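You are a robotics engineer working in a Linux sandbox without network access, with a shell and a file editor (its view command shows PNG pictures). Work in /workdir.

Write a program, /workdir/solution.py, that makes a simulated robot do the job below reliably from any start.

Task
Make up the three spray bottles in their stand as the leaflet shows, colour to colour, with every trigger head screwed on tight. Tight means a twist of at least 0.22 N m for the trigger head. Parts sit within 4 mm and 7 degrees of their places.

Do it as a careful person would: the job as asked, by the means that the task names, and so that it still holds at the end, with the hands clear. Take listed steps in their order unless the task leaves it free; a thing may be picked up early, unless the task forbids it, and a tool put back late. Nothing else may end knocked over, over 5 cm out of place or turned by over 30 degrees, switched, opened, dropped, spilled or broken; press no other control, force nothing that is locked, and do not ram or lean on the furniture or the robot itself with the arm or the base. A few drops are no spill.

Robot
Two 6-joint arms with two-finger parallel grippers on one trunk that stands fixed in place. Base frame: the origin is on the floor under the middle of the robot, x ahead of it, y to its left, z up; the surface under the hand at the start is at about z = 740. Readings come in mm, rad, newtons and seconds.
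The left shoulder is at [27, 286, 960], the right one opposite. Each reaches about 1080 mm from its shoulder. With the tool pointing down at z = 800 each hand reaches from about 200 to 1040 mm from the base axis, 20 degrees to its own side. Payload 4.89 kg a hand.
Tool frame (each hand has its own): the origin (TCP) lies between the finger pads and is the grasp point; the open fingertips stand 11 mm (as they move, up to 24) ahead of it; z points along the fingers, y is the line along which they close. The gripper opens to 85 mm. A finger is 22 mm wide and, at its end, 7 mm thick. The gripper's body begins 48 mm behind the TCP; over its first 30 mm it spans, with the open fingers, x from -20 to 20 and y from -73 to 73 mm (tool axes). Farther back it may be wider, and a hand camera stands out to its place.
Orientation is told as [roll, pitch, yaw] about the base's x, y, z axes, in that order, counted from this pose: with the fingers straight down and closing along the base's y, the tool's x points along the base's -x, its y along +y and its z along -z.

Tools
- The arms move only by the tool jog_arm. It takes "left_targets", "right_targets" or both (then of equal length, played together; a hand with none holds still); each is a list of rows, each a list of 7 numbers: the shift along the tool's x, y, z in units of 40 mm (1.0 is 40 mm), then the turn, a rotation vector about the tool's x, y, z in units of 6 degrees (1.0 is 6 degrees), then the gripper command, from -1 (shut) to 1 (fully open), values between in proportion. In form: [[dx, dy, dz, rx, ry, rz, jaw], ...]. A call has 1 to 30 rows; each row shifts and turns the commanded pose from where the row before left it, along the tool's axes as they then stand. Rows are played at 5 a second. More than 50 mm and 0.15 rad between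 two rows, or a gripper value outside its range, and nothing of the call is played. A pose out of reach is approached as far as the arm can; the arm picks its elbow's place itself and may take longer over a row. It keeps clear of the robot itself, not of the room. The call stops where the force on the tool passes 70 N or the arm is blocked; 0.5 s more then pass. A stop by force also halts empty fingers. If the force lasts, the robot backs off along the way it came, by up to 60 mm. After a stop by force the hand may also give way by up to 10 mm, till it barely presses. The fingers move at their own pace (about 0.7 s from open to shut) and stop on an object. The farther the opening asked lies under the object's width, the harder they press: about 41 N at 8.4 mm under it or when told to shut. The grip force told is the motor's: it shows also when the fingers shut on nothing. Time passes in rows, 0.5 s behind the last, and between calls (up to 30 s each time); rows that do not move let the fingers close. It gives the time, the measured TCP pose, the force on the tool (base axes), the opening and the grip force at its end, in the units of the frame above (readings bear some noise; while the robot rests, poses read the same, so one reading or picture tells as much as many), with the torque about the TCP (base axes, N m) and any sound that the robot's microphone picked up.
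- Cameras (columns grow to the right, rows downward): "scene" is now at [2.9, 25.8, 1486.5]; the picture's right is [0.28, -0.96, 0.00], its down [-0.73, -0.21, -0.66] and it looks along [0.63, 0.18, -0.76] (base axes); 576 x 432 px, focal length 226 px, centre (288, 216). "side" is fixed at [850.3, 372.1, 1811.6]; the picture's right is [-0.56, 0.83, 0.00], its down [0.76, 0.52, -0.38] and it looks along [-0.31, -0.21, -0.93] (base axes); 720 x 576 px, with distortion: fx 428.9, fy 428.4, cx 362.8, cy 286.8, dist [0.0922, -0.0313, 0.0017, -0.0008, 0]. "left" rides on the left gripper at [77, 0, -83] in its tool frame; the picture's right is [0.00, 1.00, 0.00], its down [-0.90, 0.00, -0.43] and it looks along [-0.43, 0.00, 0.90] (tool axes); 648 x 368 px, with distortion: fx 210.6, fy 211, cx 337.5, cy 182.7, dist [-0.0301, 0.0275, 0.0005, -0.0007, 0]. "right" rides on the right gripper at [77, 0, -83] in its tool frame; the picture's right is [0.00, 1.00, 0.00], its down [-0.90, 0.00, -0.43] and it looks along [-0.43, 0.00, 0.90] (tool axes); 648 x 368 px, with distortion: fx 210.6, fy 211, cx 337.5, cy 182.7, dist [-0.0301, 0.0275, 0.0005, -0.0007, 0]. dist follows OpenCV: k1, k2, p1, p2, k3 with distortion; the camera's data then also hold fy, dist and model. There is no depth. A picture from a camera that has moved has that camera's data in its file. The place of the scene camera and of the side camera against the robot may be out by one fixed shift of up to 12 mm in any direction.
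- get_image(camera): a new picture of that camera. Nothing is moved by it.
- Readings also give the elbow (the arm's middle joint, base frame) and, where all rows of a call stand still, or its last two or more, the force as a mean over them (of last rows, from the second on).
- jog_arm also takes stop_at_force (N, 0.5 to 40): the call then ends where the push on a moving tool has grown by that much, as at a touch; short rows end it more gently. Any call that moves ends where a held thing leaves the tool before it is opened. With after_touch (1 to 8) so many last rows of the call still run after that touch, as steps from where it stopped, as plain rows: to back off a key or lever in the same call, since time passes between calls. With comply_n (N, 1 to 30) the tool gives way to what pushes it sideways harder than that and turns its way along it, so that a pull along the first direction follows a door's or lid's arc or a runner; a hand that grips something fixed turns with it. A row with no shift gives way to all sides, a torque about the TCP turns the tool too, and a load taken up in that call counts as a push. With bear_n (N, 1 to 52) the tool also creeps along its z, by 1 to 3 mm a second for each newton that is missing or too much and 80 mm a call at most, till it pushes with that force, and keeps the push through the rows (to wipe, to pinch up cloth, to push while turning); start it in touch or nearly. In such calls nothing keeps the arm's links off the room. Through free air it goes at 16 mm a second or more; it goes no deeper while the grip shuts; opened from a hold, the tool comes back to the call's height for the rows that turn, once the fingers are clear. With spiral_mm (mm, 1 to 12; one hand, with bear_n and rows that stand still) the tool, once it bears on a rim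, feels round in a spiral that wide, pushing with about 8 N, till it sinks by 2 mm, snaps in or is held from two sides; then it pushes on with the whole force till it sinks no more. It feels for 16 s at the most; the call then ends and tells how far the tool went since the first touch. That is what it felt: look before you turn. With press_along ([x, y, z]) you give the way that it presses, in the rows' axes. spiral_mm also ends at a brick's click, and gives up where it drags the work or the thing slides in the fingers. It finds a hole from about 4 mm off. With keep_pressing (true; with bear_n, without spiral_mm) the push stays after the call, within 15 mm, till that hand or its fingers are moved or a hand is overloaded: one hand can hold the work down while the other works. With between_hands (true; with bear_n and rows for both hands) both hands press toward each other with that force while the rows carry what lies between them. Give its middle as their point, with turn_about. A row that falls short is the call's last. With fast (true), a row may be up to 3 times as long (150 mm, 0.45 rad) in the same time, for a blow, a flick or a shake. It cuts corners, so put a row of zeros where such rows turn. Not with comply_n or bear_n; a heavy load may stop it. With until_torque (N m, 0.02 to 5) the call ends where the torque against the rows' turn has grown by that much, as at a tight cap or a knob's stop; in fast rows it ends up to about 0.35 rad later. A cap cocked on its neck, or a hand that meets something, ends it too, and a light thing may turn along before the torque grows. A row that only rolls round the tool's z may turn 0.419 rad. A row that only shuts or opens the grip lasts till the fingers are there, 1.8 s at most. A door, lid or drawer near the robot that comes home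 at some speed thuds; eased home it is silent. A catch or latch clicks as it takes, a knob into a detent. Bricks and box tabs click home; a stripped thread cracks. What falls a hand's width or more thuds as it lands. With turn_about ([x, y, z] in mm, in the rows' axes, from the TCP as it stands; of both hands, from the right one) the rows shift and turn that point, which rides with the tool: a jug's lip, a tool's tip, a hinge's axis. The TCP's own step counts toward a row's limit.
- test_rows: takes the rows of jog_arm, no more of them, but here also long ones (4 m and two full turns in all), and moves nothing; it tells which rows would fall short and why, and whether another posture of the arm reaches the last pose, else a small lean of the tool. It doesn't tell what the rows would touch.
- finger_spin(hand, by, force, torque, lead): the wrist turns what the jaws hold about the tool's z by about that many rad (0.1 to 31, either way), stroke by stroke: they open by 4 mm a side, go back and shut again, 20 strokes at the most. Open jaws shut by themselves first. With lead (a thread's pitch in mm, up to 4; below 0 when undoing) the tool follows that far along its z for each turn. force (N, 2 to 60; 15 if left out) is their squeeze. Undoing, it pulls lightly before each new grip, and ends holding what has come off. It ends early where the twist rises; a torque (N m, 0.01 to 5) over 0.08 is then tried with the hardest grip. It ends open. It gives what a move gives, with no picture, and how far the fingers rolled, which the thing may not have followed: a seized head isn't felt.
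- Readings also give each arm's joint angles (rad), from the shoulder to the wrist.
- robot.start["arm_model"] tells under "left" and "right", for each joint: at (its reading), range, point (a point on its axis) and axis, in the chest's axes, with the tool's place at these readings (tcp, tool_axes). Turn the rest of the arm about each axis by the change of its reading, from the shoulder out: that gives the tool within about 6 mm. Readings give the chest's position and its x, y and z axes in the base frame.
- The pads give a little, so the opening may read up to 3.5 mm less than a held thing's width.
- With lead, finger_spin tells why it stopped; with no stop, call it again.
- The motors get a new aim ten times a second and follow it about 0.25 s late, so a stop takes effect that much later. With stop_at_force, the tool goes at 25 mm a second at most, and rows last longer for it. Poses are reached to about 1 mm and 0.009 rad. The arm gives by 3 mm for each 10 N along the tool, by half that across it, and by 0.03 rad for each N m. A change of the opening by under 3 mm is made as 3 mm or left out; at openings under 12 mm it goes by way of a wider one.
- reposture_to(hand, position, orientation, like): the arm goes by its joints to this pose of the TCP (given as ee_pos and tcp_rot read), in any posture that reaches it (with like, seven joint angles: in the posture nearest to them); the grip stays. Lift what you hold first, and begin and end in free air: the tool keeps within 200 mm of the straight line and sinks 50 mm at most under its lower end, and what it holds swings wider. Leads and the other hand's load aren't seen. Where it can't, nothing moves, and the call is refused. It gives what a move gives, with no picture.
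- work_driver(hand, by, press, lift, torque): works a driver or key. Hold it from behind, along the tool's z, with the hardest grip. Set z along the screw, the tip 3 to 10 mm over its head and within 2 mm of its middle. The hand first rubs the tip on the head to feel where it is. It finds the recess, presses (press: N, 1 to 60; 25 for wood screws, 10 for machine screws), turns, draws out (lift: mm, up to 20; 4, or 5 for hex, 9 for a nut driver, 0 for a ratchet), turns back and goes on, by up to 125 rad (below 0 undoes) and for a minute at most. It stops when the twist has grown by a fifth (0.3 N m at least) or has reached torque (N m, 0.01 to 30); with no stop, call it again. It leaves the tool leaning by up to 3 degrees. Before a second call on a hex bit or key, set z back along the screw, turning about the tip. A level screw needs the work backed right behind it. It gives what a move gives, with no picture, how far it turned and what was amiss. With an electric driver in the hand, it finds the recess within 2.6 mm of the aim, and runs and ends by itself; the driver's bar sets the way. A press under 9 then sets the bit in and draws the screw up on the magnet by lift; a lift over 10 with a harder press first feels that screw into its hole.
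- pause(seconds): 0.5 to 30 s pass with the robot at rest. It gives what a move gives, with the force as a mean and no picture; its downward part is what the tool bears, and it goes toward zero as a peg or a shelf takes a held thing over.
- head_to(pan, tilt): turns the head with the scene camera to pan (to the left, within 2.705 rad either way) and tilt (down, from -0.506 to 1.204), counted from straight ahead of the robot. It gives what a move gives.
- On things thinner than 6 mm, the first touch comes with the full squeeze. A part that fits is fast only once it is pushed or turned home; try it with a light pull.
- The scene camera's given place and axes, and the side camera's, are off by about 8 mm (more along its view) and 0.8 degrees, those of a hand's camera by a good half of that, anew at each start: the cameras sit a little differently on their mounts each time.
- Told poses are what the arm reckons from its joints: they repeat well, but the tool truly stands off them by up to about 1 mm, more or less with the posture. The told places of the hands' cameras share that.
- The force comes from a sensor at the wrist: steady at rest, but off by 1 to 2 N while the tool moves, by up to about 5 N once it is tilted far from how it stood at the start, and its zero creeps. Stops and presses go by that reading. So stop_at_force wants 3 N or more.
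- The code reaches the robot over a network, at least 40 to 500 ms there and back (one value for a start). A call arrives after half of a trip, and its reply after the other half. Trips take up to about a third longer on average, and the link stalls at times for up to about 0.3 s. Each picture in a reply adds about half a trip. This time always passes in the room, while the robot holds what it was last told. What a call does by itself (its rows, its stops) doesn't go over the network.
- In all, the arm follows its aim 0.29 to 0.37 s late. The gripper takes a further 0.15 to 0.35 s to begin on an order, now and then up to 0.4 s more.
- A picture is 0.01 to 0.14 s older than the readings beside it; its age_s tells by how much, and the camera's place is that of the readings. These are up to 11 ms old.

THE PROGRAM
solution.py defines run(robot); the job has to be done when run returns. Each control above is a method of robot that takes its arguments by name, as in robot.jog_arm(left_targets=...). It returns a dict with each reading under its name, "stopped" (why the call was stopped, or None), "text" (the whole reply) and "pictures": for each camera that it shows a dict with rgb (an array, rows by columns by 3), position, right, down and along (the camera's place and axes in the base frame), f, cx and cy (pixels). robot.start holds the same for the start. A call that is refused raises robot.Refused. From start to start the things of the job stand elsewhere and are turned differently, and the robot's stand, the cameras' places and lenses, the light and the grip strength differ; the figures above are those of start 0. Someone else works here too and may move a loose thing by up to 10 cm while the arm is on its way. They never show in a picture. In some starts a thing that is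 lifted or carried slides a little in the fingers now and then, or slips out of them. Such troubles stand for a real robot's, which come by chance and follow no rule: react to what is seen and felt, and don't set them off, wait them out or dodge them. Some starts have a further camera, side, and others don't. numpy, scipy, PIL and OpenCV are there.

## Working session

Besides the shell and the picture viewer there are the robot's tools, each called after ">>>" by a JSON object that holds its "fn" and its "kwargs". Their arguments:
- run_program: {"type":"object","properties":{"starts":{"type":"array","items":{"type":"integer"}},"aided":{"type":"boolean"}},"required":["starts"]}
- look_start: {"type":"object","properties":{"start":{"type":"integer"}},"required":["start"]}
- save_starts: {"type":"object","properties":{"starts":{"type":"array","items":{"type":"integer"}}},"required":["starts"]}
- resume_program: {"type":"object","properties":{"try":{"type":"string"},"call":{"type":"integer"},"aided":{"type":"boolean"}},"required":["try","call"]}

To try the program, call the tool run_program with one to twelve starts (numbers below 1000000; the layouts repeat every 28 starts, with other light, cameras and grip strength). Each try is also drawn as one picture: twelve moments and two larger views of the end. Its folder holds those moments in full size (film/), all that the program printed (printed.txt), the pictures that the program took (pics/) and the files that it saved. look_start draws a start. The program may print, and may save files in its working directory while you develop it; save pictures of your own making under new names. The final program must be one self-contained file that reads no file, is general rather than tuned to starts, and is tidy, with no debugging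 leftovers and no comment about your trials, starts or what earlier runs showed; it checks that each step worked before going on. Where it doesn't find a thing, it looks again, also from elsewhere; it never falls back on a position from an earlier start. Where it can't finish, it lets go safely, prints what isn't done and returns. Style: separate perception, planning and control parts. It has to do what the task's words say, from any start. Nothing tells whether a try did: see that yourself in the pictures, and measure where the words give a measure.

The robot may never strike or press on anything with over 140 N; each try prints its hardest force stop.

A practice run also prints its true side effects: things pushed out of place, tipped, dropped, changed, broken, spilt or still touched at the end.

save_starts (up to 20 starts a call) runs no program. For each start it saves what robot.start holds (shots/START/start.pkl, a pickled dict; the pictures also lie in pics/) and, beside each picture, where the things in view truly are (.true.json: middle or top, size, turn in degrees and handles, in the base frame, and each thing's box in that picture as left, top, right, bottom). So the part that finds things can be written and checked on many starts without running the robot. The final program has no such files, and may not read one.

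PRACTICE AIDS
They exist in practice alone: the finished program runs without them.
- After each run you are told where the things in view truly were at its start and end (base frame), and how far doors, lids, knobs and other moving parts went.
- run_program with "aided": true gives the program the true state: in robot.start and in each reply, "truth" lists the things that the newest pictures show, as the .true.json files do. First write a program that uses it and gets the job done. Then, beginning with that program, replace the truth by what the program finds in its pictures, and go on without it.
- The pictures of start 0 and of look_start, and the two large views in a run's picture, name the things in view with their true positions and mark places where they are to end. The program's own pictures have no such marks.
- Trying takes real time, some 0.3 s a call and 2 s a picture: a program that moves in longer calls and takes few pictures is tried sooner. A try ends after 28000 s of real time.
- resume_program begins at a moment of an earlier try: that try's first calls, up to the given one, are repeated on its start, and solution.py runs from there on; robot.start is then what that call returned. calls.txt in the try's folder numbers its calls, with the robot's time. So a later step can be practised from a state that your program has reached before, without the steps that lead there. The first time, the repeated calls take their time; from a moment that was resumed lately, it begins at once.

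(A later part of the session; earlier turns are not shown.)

```bash
cd /workdir; ls; ls runs | tail -12; for s in 39 55 40; do echo == $s; ls runs/024_start$s | head -20; tail -c 1500 runs/024_start$s/printed.txt; tail -5 runs/024_start$s/calls.txt; done; wc -l dev/p?_*.py
```

```text
dev
pics
runs
shots
solution.py
start0
023_start0
023_start1
023_start2
023_start8
024_start32
024_start37
024_start39
024_start40
024_start50
024_start53
024_start54
024_start55
== 39
calls.txt
film
film.png
pics
printed.txt
solution.py
102 100.6 s get_image
103 101.7 s jog_arm
104 101.8 s get_image
105 102.9 s jog_arm
106 103.1 s get_image
== 55
calls.txt
film
film.png
pics
printed.txt
solution.py
102 134.1 s get_image
103 135.5 s jog_arm
104 136.0 s get_image
105 137.6 s jog_arm
106 138.0 s get_image
== 40
calls.txt
film
film.png
pics
printed.txt
solution.py
102 97.5 s get_image
103 98.5 s jog_arm
104 98.6 s get_image
105 99.6 s jog_arm
106 99.6 s get_image
   90 dev/p1_common.py
  130 dev/p2_shapes.py
  628 dev/p3_perception.py
  404 dev/p4_planning.py
  112 dev/p5_control.py
  513 dev/p6_job.py
 1877 total
```

```bash
cd /workdir/dev; cat p1_common.py p2_shapes.py
```

```text
"""Makes up three spray bottles in their stand: bottles, collars, dip tubes, trigger heads.

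Parts of this file: geometry and part shapes, perception, planning, control, the job.
Lengths are in mm; a pose is a 4 x 4 matrix in the robot's base frame.
"""
import contextlib
import copy
import dataclasses
import functools
import itertools

import cv2
import numpy as np
from scipy import ndimage
from scipy.optimize import least_squares, linear_sum_assignment
from scipy.spatial import ConvexHull, cKDTree
from scipy.spatial.transform import Rotation

# ======================================================================================
# Geometry
# ======================================================================================

TABLE = 740.0
TABLE_EDGE = 185.0
UP = np.array([0.0, 0.0, 1.0])
DEG = np.pi / 180
PINCH = 16.0


def shift(x=0.0, y=0.0, z=0.0):
    pose = np.eye(4)
    pose[:3, 3] = x, y, z
    return pose


def turn(x=0.0, y=0.0, z=0.0):
    """The pose that turns by this rotation vector, in degrees."""
    pose = np.eye(4)
    pose[:3, :3] = cv2.Rodrigues(np.array([x, y, z], float) * DEG)[0]
    return pose


def inverse(pose):
    return np.linalg.inv(pose)


def apply(pose, points):
    return np.asarray(points, float) @ pose[:3, :3].T + pose[:3, 3]


def unit(vectors):
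    return vectors / np.maximum(np.linalg.norm(vectors, axis=-1, keepdims=True), 1e-12)


def wrap(degrees, period=360.0):
    return (degrees + period / 2) % period - period / 2


def yaw_of(pose):
    return np.arctan2(pose[1, 0] - pose[0, 1], pose[0, 0] + pose[1, 1]) / DEG


def tilt_of(pose):
    return np.arccos(np.clip(pose[2, 2], -1, 1)) / DEG


def rotation_between(a, b):
    """The rotation vector from pose a to pose b, in degrees about the axes of a."""
    return Rotation.from_matrix(a[:3, :3].T @ b[:3, :3]).as_rotvec() / DEG


def gap(a, b):
    """How far apart two poses are, in mm and in degrees."""
    return np.linalg.norm(a[:3, 3] - b[:3, 3]), np.linalg.norm(rotation_between(a, b))


def blend(a, b, share):
    place = a[:3, 3] + share * (b[:3, 3] - a[:3, 3])
    return shift(*(place - a[:3, 3])) @ a @ turn(*(share * rotation_between(a, b)))


def tool_pose(place, yaw=0.0, pitch=0.0, roll=0.0):
    """A pose of the tool; with no angles the fingers point straight down."""
    return shift(*place) @ turn(z=yaw) @ turn(y=pitch) @ turn(x=roll) @ turn(y=180)


def fingertip(opening):
    """How far the fingertips stand ahead of the TCP: they swing on links as they close."""
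    return np.sqrt(57.15 ** 2 - (opening / 2 - 5.5) ** 2) - 32.6



# ======================================================================================
# Shapes of the parts and of the gripper, as sets of convex pieces
# ======================================================================================

COLOURS = ("red", "blue", "green")


def outline(half_x, half_y, corner, z):
    """Points round a rectangle with round corners."""
    angles = (np.arange(32) + 0.5) * np.pi / 16
    flat = np.c_[np.cos(angles), np.sin(angles)]
    return np.c_[np.sign(flat) * [half_x - corner, half_y - corner] + corner * flat, np.full(32, z)]


def lathe(*sections):
    """A round piece from (radius, height) pairs."""
    return np.vstack([outline(radius, radius, radius, z) for radius, z in sections])


def block(xs, ys, zs):
    return np.array(list(itertools.product(xs, ys, zs)), float)


def slab(half_width, *profile):
    """A flat piece from the (y, z) points of its side."""
    return np.array([(x, y, z) for x in (-half_width, half_width) for y, z in profile], float)


class Shape:
    """A rigid thing: convex pieces, each with a colour. Its front looks along its -y.

    A piece without a colour isn't looked for; a "hidden" one only covers what lies behind it.
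    """

    def __init__(self, *pieces):
        self.colours = np.array([colour for colour, _ in pieces])
        self.pieces = [points for _, points in pieces]
        self.vertices = np.vstack(self.pieces)
        self.starts = np.cumsum([0] + [len(points) for points in self.pieces])
        self.middles = np.array([points.mean(0) for points in self.pieces])
        self.middle = (self.vertices.min(0) + self.vertices.max(0)) / 2
        self.radius = np.linalg.norm(self.vertices - self.middle, axis=1).max()

    def planes(self):
        return [np.unique(ConvexHull(points).equations.round(5), axis=0) for points in self.pieces]

    def distances(self, points):
        """How far each point lies outside each piece; below zero inside."""
        return np.stack([(points @ planes[:, :3].T + planes[:, 3]).max(1) for planes in self.planes], 1)

    def lattice(self, step, border=0.0):
        low, high = self.vertices.min(0) - border, self.vertices.max(0) + border
        axes = [np.linspace(a, b, int((b - a) / step) + 2) for a, b in zip(low, high)]
        return np.stack(np.meshgrid(*axes), -1).reshape(-1, 3)

    @functools.cache
    def skin(self, step):
        """Points on the surface, about a step apart."""
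        found = []
        for points in self.pieces:
            for a, b, c in points[ConvexHull(points).simplices]:
                count = int(max(np.linalg.norm([a - b, b - c, c - a], axis=1)) / step * 2) + 1
                u, v = np.triu_indices(count + 1)
                found.append(a + np.outer(u, b - a) / count + np.outer(count - v, c - a) / count)
        found = thinned(np.vstack(found), step)
        return found[self.distances(found).min(1) > -0.5]


def thinned(points, step):
    """One of the points from each cube of this size."""
    return points[np.unique(np.round(points[:, :3] / step), axis=0, return_index=True)[1]]


def bottle_shape(colour):
    body = [outline(28.6, 16.5, 12.5, 0), outline(32.4, 20.9, 12.8, 3.2), outline(32.4, 20.9, 12.8, 93.6),
            outline(28.8, 17.8, 12.2, 108), outline(24.2, 17, 15.3, 118), lathe((16, 128))]
    return Shape((colour, np.vstack(body)), (colour, lathe((16, 128), (13.4, 138))),
                 (colour, lathe((17.4, 138.3), (17.4, 141.3))), (colour, lathe((13.4, 141.3), (13.4, 172))))


def head_shape(colour):
    core = slab(12.3, (-48.7, 66.7), (18.4, 66.7), (32.8, 48.9), (27.9, 40.1), (-16.9, 40.1), (-48.7, 47.4))
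    faces = slab(13.8, (-47.2, 65.2), (17.7, 65.2), (31, 48.8), (27, 41.6), (-16.7, 41.6), (-47.2, 48.6))
    trigger = slab(6, (-42, 46), (-32, 43.5), (-38.7, 25.8), (-55.3, 6.6), (-57.5, 8), (-49.7, 27))
    return Shape((colour, np.vstack([core, faces])), ("white", lathe((17.5, 0), (17.5, 22), (11, 29))),
                 ("white", lathe((11, 29), (11, 40))), ("white", block((-7, 7), (-63.6, -48.7), (49.4, 64.7))),
                 ("white", trigger))


def collar_shape():
    rims = lathe((22, -5.8), (20.5, 5.8), (16, -5.8), (14.5, 5.8))[::2].reshape(4, 16, 3)
    return Shape(*[("yellow", np.vstack(rims[:, [i - 1, i]])) for i in range(16)])


def stand_shape():
    long, short = (slab(length, (inner, 13), (inner + 4.4, 13), (inner + 4.4, 45.4), (inner, 42.5))
                   for length, inner in ((38.2, 23.3), (27.5, 34.0)))
    walls = [apply(shift(x) @ turn(z=yaw), wall) for x in POCKETS
             for wall, yaw in ((long, 0), (short, 90), (long, 180), (short, 270))]
    return Shape(("", block((-165, 165), (-45, 45), (0, 13))), *[("black", wall) for wall in walls])


POCKETS = (-115.0, 0.0, 115.0)
SEAT_HEIGHTS = {"bottle": 13.0, "collar": 146.0, "tube": 13.3, "head": 159.7}
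THREAD_PITCH = 3.0
STAND = stand_shape()
COLLAR = collar_shape()
BOTTLES = {colour: bottle_shape(colour) for colour in COLOURS}
HEADS = {colour: head_shape(colour) for colour in COLOURS}
TUBE = Shape(("white", lathe((2.8, 0), (2.8, 143))), ("white", lathe((2.8, 143), (9.5, 151), (9.5, 159.5))),
             ("white", lathe((13, 159.5), (13, 161.3))), ("white", lathe((4.8, 161.3), (4.8, 174))))
TUBE_TOP = Shape(*[("white", piece) for piece in TUBE.pieces[2:]])
COLLAR_ON_NECK = Shape(*zip(COLLAR.colours, COLLAR.pieces), ("hidden", lathe((13.4, -5), (13.4, 26))))


@functools.cache
def gripper_shape(opening):
    """The fingers, their links and the palm, in the tool's frame."""
    half, tip = opening / 2, fingertip(opening)
    pad = block((-11, 11), (half, half + 7), (tip - 37, tip))
    back = slab(7.5, (half + 7, tip - 2), (half + 13, tip - 6), (half + 14, tip - 45), (half + 2, tip - 45))
    knuckle = slab(13, (half + 1, tip - 38), (half + 15, tip - 36), (half + 31, tip - 46), (half + 31, tip - 54),
                   (half + 1, tip - 50))
    inner = slab(19.5, (half + 1, tip - 42), (half + 10, tip - 38), (half + 14, tip - 48), (19, -88), (7, -82))
    outer = slab(13, (half + 31, tip - 46), (half + 20, tip - 46), (30, -92), (72, -84))
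    sides = [piece * (1, side, 1) for piece in (pad, back, knuckle, inner, outer) for side in (1, -1)]
    return Shape(*[("black", piece) for piece in sides + [block((-26, 26), (-30, 30), (-95, -72))]])
```

```bash
cd /workdir/dev; head -330 p3_perception.py
```

```text
# ======================================================================================
# Perception
# ======================================================================================

class Camera:
    """A hand camera: its lens, its colour balance, and how it really sits on its mount."""

    def __init__(self, picture):
        self.size = picture["rgb"].shape[1::-1]
        self.lens = np.array([[picture["f"], 0, picture["cx"] - 0.5], [0, picture["fy"], picture["cy"] - 0.5], [0, 0, 1]])
        self.maps = cv2.initUndistortRectifyMap(self.lens, np.array(picture["dist"], float), None, self.lens,
                                                self.size, cv2.CV_32FC1)
        self.field = cv2.remap(np.ones(self.size[::-1], np.float32), *self.maps, cv2.INTER_LINEAR) > 0.99
        self.mount = None
        self.correction = np.eye(4)
        self.gain = np.ones(3, np.float32)

    def rays(self, pixels):
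        return np.c_[pixels, np.ones(len(pixels))] @ np.linalg.inv(self.lens).T

    def calibrate(self, views):
        """Finds the mount's error from features that the views share, and balances the colours."""
        sift, matcher = cv2.SIFT_create(1200, contrastThreshold=0.02), cv2.BFMatcher()
        features = []
        for view in views:
            points, marks = sift.detectAndCompute(view.grey, view.clear.astype(np.uint8))
            features.append((unit(self.rays(np.array([point.pt for point in points]) - 0.25)), marks))
        pairs = [(i, j, *features[i][0][best.queryIdx], *features[j][0][best.trainIdx])
                 for i, j in itertools.combinations(range(len(views)), 2) if gap(views[i].told, views[j].told)[0] > 60
                 for best, second in matcher.knnMatch(features[i][1], features[j][1], k=2)
                 if best.distance < 0.75 * second.distance]
        pairs, told = np.array(pairs), np.array([view.told for view in views])

        def misses(error, pairs):
            poses = told @ shift(*error[:3]) @ turn(*error[3:] / 20)
            first, second = poses[pairs[:, 0].astype(int)], poses[pairs[:, 1].astype(int)]
            a = np.einsum("nij,nj->ni", first[:, :3, :3], pairs[:, 2:5])
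            b = np.einsum("nij,nj->ni", second[:, :3, :3], pairs[:, 5:])
            line = unit(second[:, :3, 3] - first[:, :3, 3])
            across_a, across_b = np.cross(line, a), np.cross(line, b)
            return self.lens[0, 0] * (across_a * b).sum(1) / np.sqrt((across_a ** 2 + across_b ** 2).sum(1))

        error = np.zeros(6)
        for gate, scale in (8, 1.5), (2, 0.4), (1, 0.25):
            kept = pairs[np.abs(misses(error, pairs)) < gate]
            error = least_squares(lambda e: np.r_[misses(e, kept), 0.02 * e], error, loss="cauchy", f_scale=scale).x
        self.correction = shift(*error[:3]) @ turn(*error[3:] / 20)
        self.mount = np.mean([inverse(view.tool) @ view.told for view in views], axis=0)

        pixels = np.vstack([view.raw[view.clear][::17] for view in views]).astype(np.float32) + 1
        level = pixels.mean(1)
        pale = pixels[(np.ptp(pixels, axis=1) < 0.22 * level) & (level > np.median(level)) & (pixels.max(1) < 245)]
        tint = np.median(pale / pale.mean(1, keepdims=True), axis=0)
        self.gain = 1 / (tint * np.percentile(level, 90))


class View:
    """A picture without distortion, with the pose of its camera and of the tool."""

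    def __init__(self, camera, picture, tool, opening):
        self.camera, self.tool = camera, tool
        self.raw = cv2.remap(picture["rgb"], *camera.maps, cv2.INTER_CUBIC)
        self.grey = cv2.cvtColor(self.raw, cv2.COLOR_RGB2GRAY)
        axes = np.column_stack([picture["right"], picture["down"], picture["along"]])
        self.told = shift(*picture["position"])
        self.told[:3, :3] = Rotation.from_matrix(axes).as_matrix()
        self.opening = round(opening)
        self.settle()

    def settle(self):
        """Takes over the camera's calibration."""
        if self.camera.mount is not None:
            self.tool = self.told @ inverse(self.camera.mount)
        self.pose = self.told @ self.camera.correction
        self.eye = self.pose[:3, 3]
        self.matrix = self.camera.lens @ inverse(self.pose)[:3]
        self.rgb = self.raw.astype(np.float32) * self.camera.gain
        self.maps = {}
        border = 12 if self.camera.mount is None else 2
        self.clear = self.camera.field & ~self.cover(gripper_shape(self.opening), self.tool, border)
        self.framed = np.pad(self.clear, 1)

    def without(self, shape, grasp):
        """The same picture, leaving out what a held thing covers."""
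        view = copy.copy(self)
        view.clear = self.clear & ~self.cover(shape, self.tool @ inverse(grasp), 3)
        view.framed, view.maps = np.pad(view.clear, 1), {}
        return view

    def from_tool(self):
        """The same picture, with all poses told in the tool's frame."""
        view = copy.copy(self)
        view.tool, view.pose, view.matrix = np.eye(4), inverse(self.tool) @ self.pose, self.matrix @ self.tool
        view.eye = view.pose[:3, 3]
        return view

    def project(self, points):
        """Pixels of points, and their depths."""
        image = points @ self.matrix[:, :3].T + self.matrix[:, 3]
        return image[..., :2] / np.maximum(image[..., 2:], 1.0), image[..., 2]

    def cover(self, shape, pose, border):
        """The pixels that a thing covers."""
        mask = np.zeros(self.grey.shape, np.uint8)
        pixels = np.clip(self.project(apply(pose, shape.vertices))[0], -3000, 3000)
        for piece in np.split(np.round(pixels).astype(np.int32), shape.starts[1:-1]):
            cv2.fillConvexPoly(mask, cv2.convexHull(piece), 1)
        return cv2.dilate(mask, cv2.getStructuringElement(cv2.MORPH_ELLIPSE, (2 * border + 1,) * 2)) > 0

    def shows(self, pixels):
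        """Whether these pixels lie in the picture and clear of the gripper."""
        columns, rows = np.moveaxis(np.round(np.clip(pixels, -1, self.camera.size)).astype(int), -1, 0)
        return self.framed[rows + 1, columns + 1]

    def likeness(self, colour):
        """How much each pixel is of this colour, from 0 to 1."""
        if colour == "edge":
            smooth = np.log(cv2.GaussianBlur(self.rgb, (0, 0), 0.8) + 0.05)
            steep = np.hypot(cv2.Sobel(smooth, -1, 1, 0), cv2.Sobel(smooth, -1, 0, 1)).max(2) > 0.3
            return cv2.dilate(steep.astype(np.float32), np.ones((3, 3)))
        if colour not in self.maps:
            red, green, blue = np.moveaxis(np.log(cv2.GaussianBlur(self.rgb, (0, 0), 0.6) + 0.05), -1, 0)
            top, bottom = np.maximum.reduce([red, green, blue]), np.minimum.reduce([red, green, blue])
            measure, low, high = {
                "red": (red - np.maximum(green, blue) - np.abs(green - blue), 0.15, 0.55),
                "green": (green - (red + blue) / 2 - np.maximum(np.abs(red - blue) - 0.5, 0), 0.21, 0.43),
                "blue": (np.minimum(blue - (red + green) / 2, 2.5 * (blue - green)), 0.3, 0.65),
                "yellow": (np.minimum(np.minimum(red, green) - blue, 1.6 - 2 * np.abs(red - green - 0.15)), 0.4, 0.9),
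                "white": (bottom - np.maximum(top - bottom - 0.1, 0), -1.1, 0.3),
                "black": (-top, 0.7, 1.5)}[colour]
            self.maps[colour] = np.clip((measure - low) / (high - low), 0, 1).astype(np.float32)
        return self.maps[colour]

    def flattened(self, colour, plane, size):
        """A colour's weighted likeness, and the weight, laid on a plane: 4 x 3, from cells to space."""
        if (colour, "weighted") not in self.maps:
            rays = self.camera.rays(np.indices(self.camera.size).reshape(2, -1).T) @ self.pose[:3, :3].T
            weight = np.clip(-unit(rays)[:, 2], 0, 1).reshape(self.camera.size).T ** 2 * self.clear
            self.maps[colour, "weighted"] = np.dstack([self.likeness(colour) * weight, weight]).astype(np.float32)
        return cv2.warpPerspective(self.maps[colour, "weighted"], self.matrix @ plane, size,
                                   flags=cv2.INTER_LINEAR | cv2.WARP_INVERSE_MAP)


def sample(image, pixels):
    """The image at these places between its pixels; they come as rows by columns by 2."""
    return cv2.remap(image, pixels.astype(np.float32), None, cv2.INTER_LINEAR, borderMode=cv2.BORDER_REPLICATE)


def contour(shape, pose, view, spacing=2.0):
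    """The borders of a thing's colours in a view: points in space, pixels, outward normals, colours."""
    corners = apply(pose, shape.vertices)
    pixels, depths = view.project(corners)
    low, high = pixels.min(0) - 2, pixels.max(0) + 2
    if depths.min() < 15 or (high < 0).any() or (low > view.camera.size).any():
        return None
    zoom = min(4.0, 400 / (high - low).max())
    canvas = np.zeros(((high - low) * zoom + 2).astype(int)[::-1], np.uint8)
    codes = np.unique(shape.colours, return_inverse=True)[1] + 1
    sides = []
    for piece in np.argsort(-np.linalg.norm(apply(pose, shape.middles) - view.eye, axis=1)):
        if shape.colours[piece]:
            first, last = shape.starts[piece:piece + 2]
            hull = cv2.convexHull(pixels[first:last].astype(np.float32), returnPoints=False)[:, 0] + first
            cv2.fillConvexPoly(canvas, ((pixels[hull] - low) * zoom * 16).astype(np.int32), int(codes[piece]), shift=4)
            sides.append(np.stack([hull, np.roll(hull, -1), np.full(len(hull), piece)], 1))
    start, end, pieces = np.vstack(sides).T
    runs = pixels[end] - pixels[start]
    lengths = np.cumsum(np.linalg.norm(runs, axis=1))
    stations = np.interp(np.arange(0.5, lengths[-1], spacing), np.r_[0, lengths], np.arange(len(lengths) + 1))
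    side, share = stations.astype(int), stations[:, None] % 1
    points = corners[start[side]] * (1 - share) + corners[end[side]] * share
    spots, normals = view.project(points)[0], unit(runs[side, ::-1] * (1, -1))

    def painted(offset):
        columns, rows = np.round((spots + offset * normals - low) * zoom).astype(int).T
        return canvas[rows, columns] == codes[pieces[side]]

    colours = shape.colours[pieces[side]]
    seen = painted(-0.8) & ~painted(0.8) & ~painted(1.6) & view.shows(spots) & (colours != "hidden")
    return (points[seen], spots[seen], normals[seen], colours[seen]) if seen.sum() > 7 else None


def find_edges(view, spots, normals, colours, reach):
    """For each contour point, how far along its normal the fitting edge lies, and how well it fits."""
    steps = np.arange(-2 * reach - 4, 2 * reach + 5) / 2
    lines = spots[:, None] + steps[None, :, None] * normals[:, None]
    rgb = sample(view.rgb, lines)
    change = np.linalg.norm(rgb[:, 5:-1] - rgb[:, 1:-5], axis=2)
    before, peak, after = change[:, :-2], change[:, 1:-1], change[:, 2:]
    match = np.zeros_like(peak)
    for colour in set(colours):
        likeness = sample(view.likeness(colour), lines[colours == colour])
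        inner, outer = np.maximum(likeness[:, :-8], likeness[:, 2:-6]), likeness[:, 8:]
        if colour == "white":
            match[colours == colour] = np.clip(4 * inner - 1, 0, 1) * np.where(inner > outer, 0.7, 0.45)
        else:
            match[colours == colour] = np.clip(2 * (inner - outer), 0, 1)
    quality = match * np.clip(peak / 0.15, 0, 1) * (peak >= before) * (peak > after)
    best = (quality * np.exp(-0.5 * (steps[4:-4] / reach) ** 2) * peak ** 0.25).argmax(1)
    rows = np.arange(len(best))
    before, peak, after = before[rows, best], peak[rows, best], after[rows, best]
    offsets = steps[4:-4][best] + 0.25 * np.clip((after - before) / np.maximum(2 * peak - before - after, 1e-6), -1, 1)
    return offsets, quality[rows, best] * view.shows(spots + offsets[:, None] * normals)


FREE = (30, 30, 30, 20, 20, 20)


def fit(shape, guess, views, play=FREE, reaches=(6, 4, 3, 2, 2, 2), axes=np.eye(3), pivot=None):
    """Moves a shape till its contours lie on the edges in the views. Gives the pose and how well it fits.

    The play tells how far it may shift along the axes (mm) and turn about them (degrees).
    """
    pose, moved = guess, np.zeros(6)
    centre = apply(guess, shape.middle) if pivot is None else np.array(pivot, float)
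    stiffness = 1 / np.array(play, float) ** 2
    for reach in reaches:
        normal, pull, marks = np.diag(stiffness), -stiffness * moved, []
        for view in views:
            seen = contour(shape, pose, view, spacing=max(2.0, reach * 0.7))
            if seen is None:
                continue
            points, spots, normals, colours = seen
            offsets, quality = find_edges(view, spots, normals, colours, reach)
            slopes = normals @ view.matrix[:2, :3] - np.outer((normals * spots).sum(1), view.matrix[2, :3])
            slopes /= view.project(points)[1][:, None]
            rates = np.c_[slopes @ axes, np.cross(points - centre, slopes) @ axes * DEG]
            weights = quality / (1 + (offsets / (reach * 0.45)) ** 2) * min(1.0, 50 / len(spots)) * 4 / reach ** 2
            normal, pull = normal + (rates.T * weights) @ rates, pull + (rates.T * weights) @ offsets
            marks.append((np.mean(quality * np.exp(-0.5 * (offsets / 0.8) ** 2)), len(spots)))
        if not marks:
            return guess, 0.0
        step = np.linalg.solve(normal, pull) * (1.3 if reach > 2 else 1.0)
        pose = shift(*(centre + axes @ step[:3])) @ turn(*(axes @ step[3:])) @ shift(*-centre) @ pose
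        centre, moved = centre + axes @ step[:3], moved + step
    marks, counts = np.array(marks).T
    return pose, np.average(marks, weights=counts * (marks + 0.2))


def nearest_views(views, point, count):
    """The views that show this point best."""
    def remoteness(view):
        pixel, depth = view.project(np.asarray(point))
        return np.linalg.norm(view.eye - point) ** 2 / max(depth, 1) + 1e4 * (depth < 20 or not view.shows(pixel))
    return sorted(views, key=remoteness)[:count]


class Volume:
    """A lattice over a part of the table: for each point, how much the views show one colour there."""

    STEP, LAYER = 3.0, 6.0

    def __init__(self, views, low, high):
        self.views, self.low = views, np.array(low, float)
        self.size = tuple(((np.array(high) - low) / self.STEP).astype(int))
        self.layers = {}

    def layer(self, colour, level):
        if (colour, level) not in self.layers:
            plane = np.array([[self.STEP, 0, self.low[0]], [0, self.STEP, self.low[1]],
                              [0, 0, TABLE + level * self.LAYER], [0, 0, 1]])
            total = np.zeros(self.size[::-1] + (2,), np.float32)
            for view in self.views:
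                total += view.flattened(colour, plane, self.size)
            self.layers[colour, level] = total[..., 0] / (total[..., 1] + 0.05)
        return self.layers[colour, level]

    def mean(self, colour, points):
        """The mean over a set of points, for each place on the table that the set can be shifted to."""
        total = np.zeros(self.size[::-1], np.float32)
        for x, y, level in np.round((points - TABLE * UP) / (self.STEP, self.STEP, self.LAYER)).astype(int):
            (width, height), layer = self.size, self.layer(colour, level)
            total[max(-y, 0):height - max(y, 0), max(-x, 0):width - max(x, 0)] += \
                layer[max(y, 0):height - max(-y, 0), max(x, 0):width - max(-x, 0)]
        return total / len(points)

    def search(self, part, count=6):
        """Poses of a part, the likeliest first: its colour shows within it, and not round it."""
        inside, around = part.template()
        found = []
        for rest in part.rests():
            shell = apply(rest, around)
            scores = self.mean(part.colour, apply(rest, inside)) - self.mean(part.colour, shell[shell[:, 2] > TABLE - 3])
            rows, columns = np.nonzero((scores == cv2.dilate(scores, np.ones((11, 11)))) & (scores > 0.4 * scores.max()))
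            for index in np.argsort(-scores[rows, columns])[:count]:
                place = self.low + self.STEP * np.array([columns[index], rows[index]])
                found.append((scores[rows[index], columns[index]], shift(*place) @ rest))
        return [pose for _, pose in sorted(found, key=lambda entry: -entry[0])]


def resting(shape, tilt, yaws, height=4.0):
    """Poses of a thing that rests over the origin with this tilt, at each of the yaws."""
    middle = apply(tilt, shape.middle)
    rest = shift(-middle[0], -middle[1], TABLE + height - apply(tilt, shape.vertices)[:, 2].min()) @ tilt
    return [turn(z=yaw) @ rest for yaw in yaws]


def stereo(first, second):
    """Points on the edges that two neighbouring views share, and for each the vector by which it may be off."""
    lens, size = first.camera.lens, first.camera.size
    span = np.linalg.norm(second.eye - first.eye)
    across = (second.eye - first.eye) / span
    down = unit(np.cross(first.pose[:3, 2], across))
    axes = np.column_stack([across, down, np.cross(across, down)])
    corners = first.camera.rays(block((0, size[0]), (0, size[1]), (0,))[:, :2]) @ first.pose[:3, :3].T @ axes
    corners = np.clip(corners[:, :2] / np.maximum(corners[:, 2:], 0.1), -1.5, 1.5) * lens[0, 0]
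    low, high = corners.min(0) - (100, 0), corners.max(0)
    flat = np.array([[lens[0, 0], 0, -low[0]], [0, lens[0, 0], -low[1]], [0, 0, 1]])
    left, right = (cv2.warpPerspective(
        np.dstack([cv2.GaussianBlur(view.rgb, (0, 0), 0.7) * 160, view.clear]).astype(np.float32),
        lens @ view.pose[:3, :3].T @ axes @ np.linalg.inv(flat), tuple((high - low).astype(int)),
        flags=cv2.INTER_LINEAR | cv2.WARP_INVERSE_MAP) for view in (first, second))
    matcher = cv2.StereoSGBM_create(4, 96, 5, P1=600, P2=3000, disp12MaxDiff=1, preFilterCap=31, uniquenessRatio=12,
                                    speckleWindowSize=40, speckleRange=1)
    offsets = matcher.compute(*(np.clip(image[..., :3], 0, 255).astype(np.uint8) for image in (left, right))) / 16
    slopes = cv2.Sobel(left[..., :3], -1, 1, 0) / 8
    steepness = np.abs(slopes).max(2)
    strongest = cv2.dilate(np.maximum(steepness, np.abs(cv2.Sobel(left[..., :3], -1, 0, 1)).max(2) / 8), np.ones((15, 15)))
    ridge = (steepness >= cv2.dilate(steepness, np.ones((1, 3)))) & (steepness > np.maximum(3, 0.33 * strongest))
    rows, columns = np.nonzero(ridge & (offsets > 6))
    patches = np.c_[columns, rows][:, None] + block(range(-2, 3), range(-1, 2), (0,))[:, :2]
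    patches, offsets = patches[:30000], offsets[rows, columns][:30000]
    seen, slopes = sample(left, patches), sample(slopes, patches)
    energy = (slopes ** 2).sum((1, 2))
    for _ in range(3):
        other = sample(right, patches - offsets[:, None, None] * (1, 0))
        differences = (other - seen)[..., :3]
        differences -= differences.mean(1, keepdims=True)
```

```bash
cd /workdir/dev; tail -n +331 p3_perception.py
```

```text
        offsets = offsets + np.clip((differences * slopes).sum((1, 2)) / energy * 1.3, -0.5, 0.5)
    doubt = np.sqrt((differences ** 2).sum((1, 2)) / energy)
    good = (doubt < 0.5) & (np.minimum(seen, other)[..., 3].min(1) > 0.99)
    depths = lens[0, 0] * span / offsets[good]
    rays = np.c_[patches[good].mean(1), np.ones(good.sum())] @ np.linalg.inv(flat).T @ axes.T
    return first.eye + rays * depths[:, None], rays * (depths / offsets[good] * (0.15 + doubt[good]))[:, None]


def relief(triplets):
    """Points on what stands on the table, each seen by two pairs of views or more, with their error vectors."""
    clouds = []
    for first, second in (pair for triplet in triplets for pair in itertools.combinations(triplet, 2)):
        points, errors = stereo(first, second)
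        doubts, heights = np.linalg.norm(errors, axis=1), points[:, 2] - TABLE
        kept = (heights > 2 + 1.3 * doubts) & (heights < 300) & (doubts < 16) & (points[:, 0] > TABLE_EDGE)
        clouds.append(np.c_[points, errors][kept])
    found = np.vstack(clouds)
    support = sum(cKDTree(cloud[:, :3]).query(found[:, :3], k=[2], distance_upper_bound=5)[0][:, 0] < 5 for cloud in clouds)
    return thinned(found[support > 1], 2.5)


def read_marks(pose, views):
    """The stand's pose with the marked side as its front, the colours from left to right, and how sure that is."""
    readings = []
    for front in (pose, pose @ turn(z=180)):
        scores = np.zeros((3, 3))
        for pocket, x in enumerate(POCKETS):
            mark = apply(front, block(x + np.arange(-18, 19, 6), (-28,), (23, 26, 29)))
            wall = apply(front, block((x - 33, x + 33), (-28,), (23, 29)))
            total, weights = np.zeros(3), 1e-6
            for view in views:
                spots, beside = view.project(mark)[0], view.project(wall)[0]
                sight = view.eye - mark.mean(0)
                height = -unit(sight) @ front[:3, 1] * 20 * view.camera.lens[0, 0] / np.linalg.norm(sight)
                if height > 2 and view.shows(np.vstack([spots, beside])).all():
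                    weight = (height / 5) ** 2 * sample(view.likeness("black"), beside[None]).mean() ** 2
                    levels = np.log(np.median(sample(view.rgb, spots[None])[0], axis=0)[[0, 2, 1]] + 0.02)
                    total += weight * np.clip((1.5 * (levels - levels.mean()) - 0.35) / 0.2, -1, 1)
                    weights += weight
            scores[pocket] = total / max(weights, 1.0)
        for order in itertools.permutations(range(3)):
            as_in_leaflet = 1.5 * (order == (0, 1, 2))
            readings.append((scores[range(3), order].sum() + as_in_leaflet, front, [COLOURS[i] for i in order]))
    readings.sort(key=lambda reading: -reading[0])
    return readings[0][1], readings[0][2], readings[0][0] - readings[1][0]


class Part:
    """One of the things of the job. Its pose is None while it isn't known; a head is turned so far down its thread."""

    def __init__(self, kind, colour, shape):
        self.kind, self.colour, self.shape = kind, colour, shape
        self.name = f"{colour} {kind}" if colour in COLOURS else kind
        self.pose = None
        self.last_seen = np.array([520, 150, TABLE])
        self.seat = None
        self.turned = 0.0
        self.rounds = 0
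        self.done = False
        self.troubles = 0

    def lose(self, near):
        self.pose, self.seat, self.last_seen = None, None, np.array(near)

    @property
    def middle(self):
        return apply(self.pose, self.shape.middle)

    def rests(self):
        """The ways in which it can stand or lie."""
        yaws = np.arange(0, 360, 15)
        ways = {"stand": [(turn(), np.arange(0, 180, 5))],
                "bottle": [(turn(), yaws[:12]), (turn(x=90), yaws), (turn(y=90), yaws)],
                "collar": [(turn(), [0]), (turn(x=90), yaws[:12:2])],
                "tube": [(turn(x=86.4), np.arange(0, 360, 4))],
                "head": [(turn(y=tilt), yaws) for tilt in (0, 94, -94, 180)]}[self.kind]
        return [pose for tilt, angles in ways for pose in resting(self.shape, tilt, angles, 4 * (self.kind != "stand"))]

    def template(self):
        """Points within its coloured pieces, and points just round them."""
        lattice = np.random.default_rng(0).permutation(self.shape.lattice(self.shape.radius / 40 + 0.6, border=10))
        distances = self.shape.distances(lattice)[:, self.shape.colours == self.colour].min(1)
        labelled = (self.kind == "bottle") & (np.abs(lattice[:, 2] - 63) < 30)
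        return lattice[(distances < -0.5) & ~labelled][:90], lattice[np.abs(distances - 7) < 2][:150]


class Scene:
    """What the robot knows of the table: the parts, points on everything else, and bare spots."""

    AREA = (150, -560), (1000, 950)
    GOOD = {"stand": 0.5, "bottle": 0.42, "collar": 0.52, "tube": 0.28, "head": 0.4}
    FAIR = {"stand": 0.3, "bottle": 0.25, "collar": 0.25, "tube": 0.15, "head": 0.22}

    def __init__(self):
        self.stand = Part("stand", "black", STAND)
        self.bottles = {colour: Part("bottle", colour, BOTTLES[colour]) for colour in COLOURS}
        self.heads = {colour: Part("head", colour, HEADS[colour]) for colour in COLOURS}
        self.collars = [Part("collar", "yellow", COLLAR) for _ in COLOURS]
        self.tubes = [Part("tube", "white", TUBE) for _ in COLOURS]
        self.parts = [self.stand, *self.bottles.values(), *self.heads.values(), *self.collars, *self.tubes]
        self.clutter = np.zeros((0, 6))
        self.spots = np.zeros((0, 3))

    def take_in(self, triplets, parts, area=AREA):
        """Notes what stands on the table, and looks there for these parts."""
        views = [triplet[0] for triplet in triplets] if len(triplets) > 1 else triplets[0]
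        self.clutter = np.vstack([self.clutter, relief(triplets)])
        self.sift_clutter()
        volume = Volume(views, *area)
        for part in parts:
            if self.search(part, views, volume):
                self.sift_clutter()

    def apart(self, points, border):
        """Which of these points lie farther than the border from every part."""
        free = np.ones(len(points), bool)
        for part in self.parts:
            if part.pose is not None:
                near = np.flatnonzero(np.linalg.norm(points - part.middle, axis=1) < part.shape.radius + border)
                free[near] &= part.shape.distances(apply(inverse(part.pose), points[near])).min(1) > border
        return free

    def sift_clutter(self):
        """Drops the points that, within their errors, lie on a part, and the lone ones."""
        for share in (0, 1, -1, 2, -2, 3, -3, 4, -4):
            self.clutter = self.clutter[self.apart(self.clutter[:, :3] + share * self.clutter[:, 3:], 5)]
        points = self.clutter[:, :3]
        self.clutter = self.clutter[cKDTree(points).query_ball_point(points, 10, return_length=True) > 3]

    def find_spots(self, views):
        """Places between the parts where the table shows no edge: x, y and the bare radius."""
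        low, size = np.array(self.AREA[0]), tuple(np.subtract(self.AREA[1], self.AREA[0]) // 3)
        plane = np.array([[3, 0, low[0]], [0, 3, low[1]], [0, 0, TABLE + 3], [0, 0, 1]])
        total = sum(view.flattened("edge", plane, size) for view in views)
        bare = ndimage.distance_transform_edt(total[..., 0] < 0.55 * total[..., 1]) * 3
        known = np.vstack([part.middle[:2] for part in self.parts if part.pose is not None])
        sides = ConvexHull(np.vstack([known, known.mean(0) + block((-20, 20), (-20, 20), (0,))[:, :2]])).equations
        rows, columns = np.nonzero(bare[::7, ::7] > 20)
        spots = np.c_[low + 21 * np.c_[columns, rows], bare[7 * rows, 7 * columns]]
        self.spots = spots[(spots[:, :2] @ sides[:, :2].T + sides[:, 2]).max(1) < spots[:, 2]]

    def flanges(self):
        """Poses of upright tubes under small, lone clusters of points at about a tube's height."""
        tops = self.clutter[np.abs(self.clutter[:, 2] - TABLE - 168) < 18, :3]
        tall = cKDTree(self.clutter[self.clutter[:, 2] > TABLE + 110, :2])
        for _ in range(8):
            if len(tops):
                inner, outer = (tall.query_ball_point(tops[:, :2], radius, return_length=True) for radius in (19, 50))
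                cluster = np.linalg.norm(tops[:, :2] - tops[np.argmax(4 * inner - 3 * outer), :2], axis=1) < 30
                yield shift(*np.median(tops[cluster], axis=0) - 160 * UP)
                tops = tops[~cluster]

    def search(self, part, views, volume):
        """Looks for a part anywhere in a volume. Tells whether it is found."""
        if part.kind == "tube" and self.choose(part, views, self.flanges()):
            return True
        guesses = volume.search(part)
        if part is self.stand and part.pose is not None:
            guesses = [guess @ turn(z=180 * (guess[:3, 0] @ part.pose[:3, 0] < 0)) for guess in guesses]
        return self.choose(part, views, guesses)

    def choose(self, part, views, guesses, tries=None):
        """Takes the guess that fits best, if it fits well, doesn't float and no other part is there."""
        def underside(pose):
            return apply(pose, part.shape.vertices)[:, 2].min()

        places, best = [], (None, self.GOOD[part.kind])
        tries = tries or (2 if part.kind in ("stand", "collar") else 6)
        for guess in guesses:
            middle = apply(guess, part.shape.middle)
            tried = sum(np.linalg.norm(middle - place) < part.shape.radius / 2 + 15 for place in places)
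            if tried < tries and len(places) < 42 and self.vacant(part, guess):
                places.append(middle)
                pose, mark = self.match(part, guess, nearest_views(views, middle, 7))
                if mark > best[1] and TABLE - 10 < underside(pose) < underside(guess) + 25 and self.vacant(part, pose):
                    best = pose, mark
        if best[0] is not None:
            self.set_pose(part, shift(z=max(TABLE - underside(best[0]), 0)) @ best[0])
        return best[0] is not None

    def vacant(self, part, pose):
        """Whether no other part of its colour is where this one would be."""
        middle = apply(pose, part.shape.middle)[None]
        return all(other.shape.distances(apply(inverse(other.pose), middle)).min() > 17 for other in self.parts
                   if other is not part and other.pose is not None and other.colour == part.colour and not part.seat)

    def set_pose(self, part, pose):
        """Notes where a part is; what sits on it has gone along."""
        if part.pose is not None:
            for other in self.parts:
                if other.seat is part:
                    self.set_pose(other, pose @ inverse(part.pose) @ other.pose)
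        part.pose = pose

    def match(self, part, guess, views):
        if part.kind == "stand":
            return fit(self.with_load(part), guess, views, (30, 30, 1, 0.1, 0.1, 10))
        if part.kind == "tube" and tilt_of(guess) < 10:
            return fit(part.shape, guess, views, (10, 10, 3, 0.4, 0.4, 1), pivot=apply(guess, (0, 0, 160)))
        pose, mark = fit(part.shape, guess, views)
        if part.kind in ("bottle", "head") and tilt_of(pose) < (20 if part.seat else 8):
            upright = shift(*apply(pose, part.shape.middle)) @ turn(z=yaw_of(pose)) @ shift(*-part.shape.middle)
            upright, level_mark = fit(part.shape, upright, views, (5, 5, 5, 0.01, 0.01, 5), (3, 2, 2))
            if level_mark > mark - 0.15:
                return upright, max(mark, level_mark)
        return pose, mark

    def look_closely(self, part, triplet):
        """Refines a part's pose, or finds it nearby, and notes what lies round it. Tells whether it is found."""
        middle = part.middle[:2]
        low = (np.linalg.norm(self.clutter[:, :2] - middle, axis=1) < part.shape.radius + 25) & (self.clutter[:, 2] < TABLE + 25)
        fresh = relief([triplet])
        self.clutter = np.vstack([self.clutter[~low], fresh[np.linalg.norm(fresh[:, :2] - middle, axis=1) < 200]])
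        found = self.choose(part, triplet, [part.pose]) or self.search(part, triplet, Volume(triplet, middle - 220, middle + 220))
        self.sift_clutter()
        return found

    def still_there(self, part, view, earlier):
        """Whether a new view shows a part where the earlier ones did; if so, its pose is refined."""
        pose, mark = fit(part.shape, part.pose, [view], (1.5, 1.5, 0.7, 0.5, 0.5, 2), (8, 6, 4, 3, 2, 2))
        if mark < self.FAIR[part.kind] or np.linalg.norm(apply(pose, part.shape.middle) - part.middle) > 3:
            return False
        return self.choose(part, [*earlier, view], [part.pose]) or True

    def with_load(self, part):
        """The shape of a part with what shows of the parts that sit on it."""
        pieces = list(zip(part.shape.colours, part.shape.pieces))
        for other in self.parts:
            if other.seat is part:
                load = TUBE_TOP if other.kind == "tube" else self.with_load(other)
                pieces += zip(load.colours, [apply(inverse(part.pose) @ other.pose, piece) for piece in load.pieces])
        return Shape(*pieces)

    def sight_seat(self, seat, views):
        """Refines the pose of the stand, or of a bottle in it. Tells whether it is where it was, as far as they show."""
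        neck = apply(seat.pose, (0, 0, 150))
        if seat is self.stand:
            pose, mark = fit(STAND, seat.pose, views, (3, 3, 0.5, 0.1, 0.1, 1.5))
        elif any(view.project(neck)[1] > 40 and view.shows(view.project(neck)[0]) for view in views):
            pose, mark = fit(self.with_load(seat), seat.pose, views, (3, 3, 0.7, 0.15, 0.15, 4), pivot=neck)
        else:
            return True
        if mark > 0.3:
            self.set_pose(seat, pose)
        return mark > 0.3

    def sits(self, part, target, views):
        """Whether the views show a part on its seat, in the target's pose."""
        shape = {"collar": COLLAR_ON_NECK, "tube": TUBE_TOP}.get(part.kind, part.shape)
        pose, mark = fit(shape, target, views, (1.5, 1.5, 1, 0.5, 0.5, 3))
        return mark > self.FAIR[part.kind] and np.linalg.norm(apply(pose - target, shape.middle)) < 3.5


def slid(x=0.0, z=0.0, angle=0.0):
    """How a part moves in the tool's frame when it slides between the pads and swings about their middle."""
    return shift(x, 0, PINCH + z) @ turn(y=angle) @ shift(z=-PINCH)


def tube_grasp(grasp, views):
    """The tool's pose in the frame of the tube that it holds, going by where the thin rod ends in the views."""
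    angles = np.arange(-16, 40, 0.25)
    tips = np.array([(slid(angle=angle + 1) @ inverse(grasp))[:3, 3] for angle in angles])
    ridges = []
    for view in views:
        pixels, depths = view.project(apply(view.tool, tips))
        if not view.shows(pixels[np.abs(angles) < 8]).all():
            return grasp
        lines = pixels + block(np.arange(-3, 3.1, 0.5), (0,), (0,))[:, None, :2]
        aside = (2.8 * view.camera.lens[0, 0] / depths + 2.5)[:, None] * (1, 0)
        smooth = np.log(cv2.GaussianBlur(view.rgb, (0, 0), 0.7) + 0.05)
        left, middle, right = (sample(smooth, lines + side * aside) for side in (-1, 0, 1))
        contrast = np.sqrt(np.maximum(((middle - left) * (middle - right)).sum(-1), 0))
        ridges.append(np.clip(contrast / 0.16, 0, 1) * np.clip(2 - np.ptp(middle, axis=-1) / 0.2, 0, 1))
    evidence = np.cumsum(0.8 * np.min(ridges, 0) + 0.3 * np.max(ridges, 0) - 0.32, axis=1).max(0)
    angle = angles[evidence.argmax()]
    return grasp @ inverse(slid(angle=angle)) if evidence.max() > 12 and abs(angle) > 1.2 else grasp


def held_grasp(part, grasp, views, squash):
    """The tool's pose in the frame of the part that it holds: as it was, unless the views plainly show a slide.

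    The squash is the share of its width that the fingers leave to the part.
    """
    if part.kind == "tube":
        return tube_grasp(grasp, views)
    views = [view.from_tool() for view in views]
    pressed = np.diag([1, squash, 1, 1])

    def trial(slide, play):
        guess = slide @ inverse(grasp)
        pose, mark = fit(part.shape, pressed @ guess, views, play, (8, 6, 4, 3, 2, 2, 2), pivot=(0, 0, PINCH))
        return inverse(pose @ inverse(pressed @ guess) @ guess), mark

    kept, mark = trial(slid(), (0.2, 0.2, 0.2, 0.1, 0.2, 0.3))
    sideways = 0.2 if part.kind == "bottle" else 2
    slides = [slid(x, z, angle) for x, z in ((0, 0), (0, 6), (-3 * sideways, 0), (3 * sideways, 0)) for angle in (0, -8, 8)]
    moved, better = max((trial(slide, (sideways, 0.3, 3, 0.3, 4, 0.5)) for slide in slides), key=lambda result: result[1])
    return moved if better > max(mark + 0.12, Scene.GOOD[part.kind]) else kept
```

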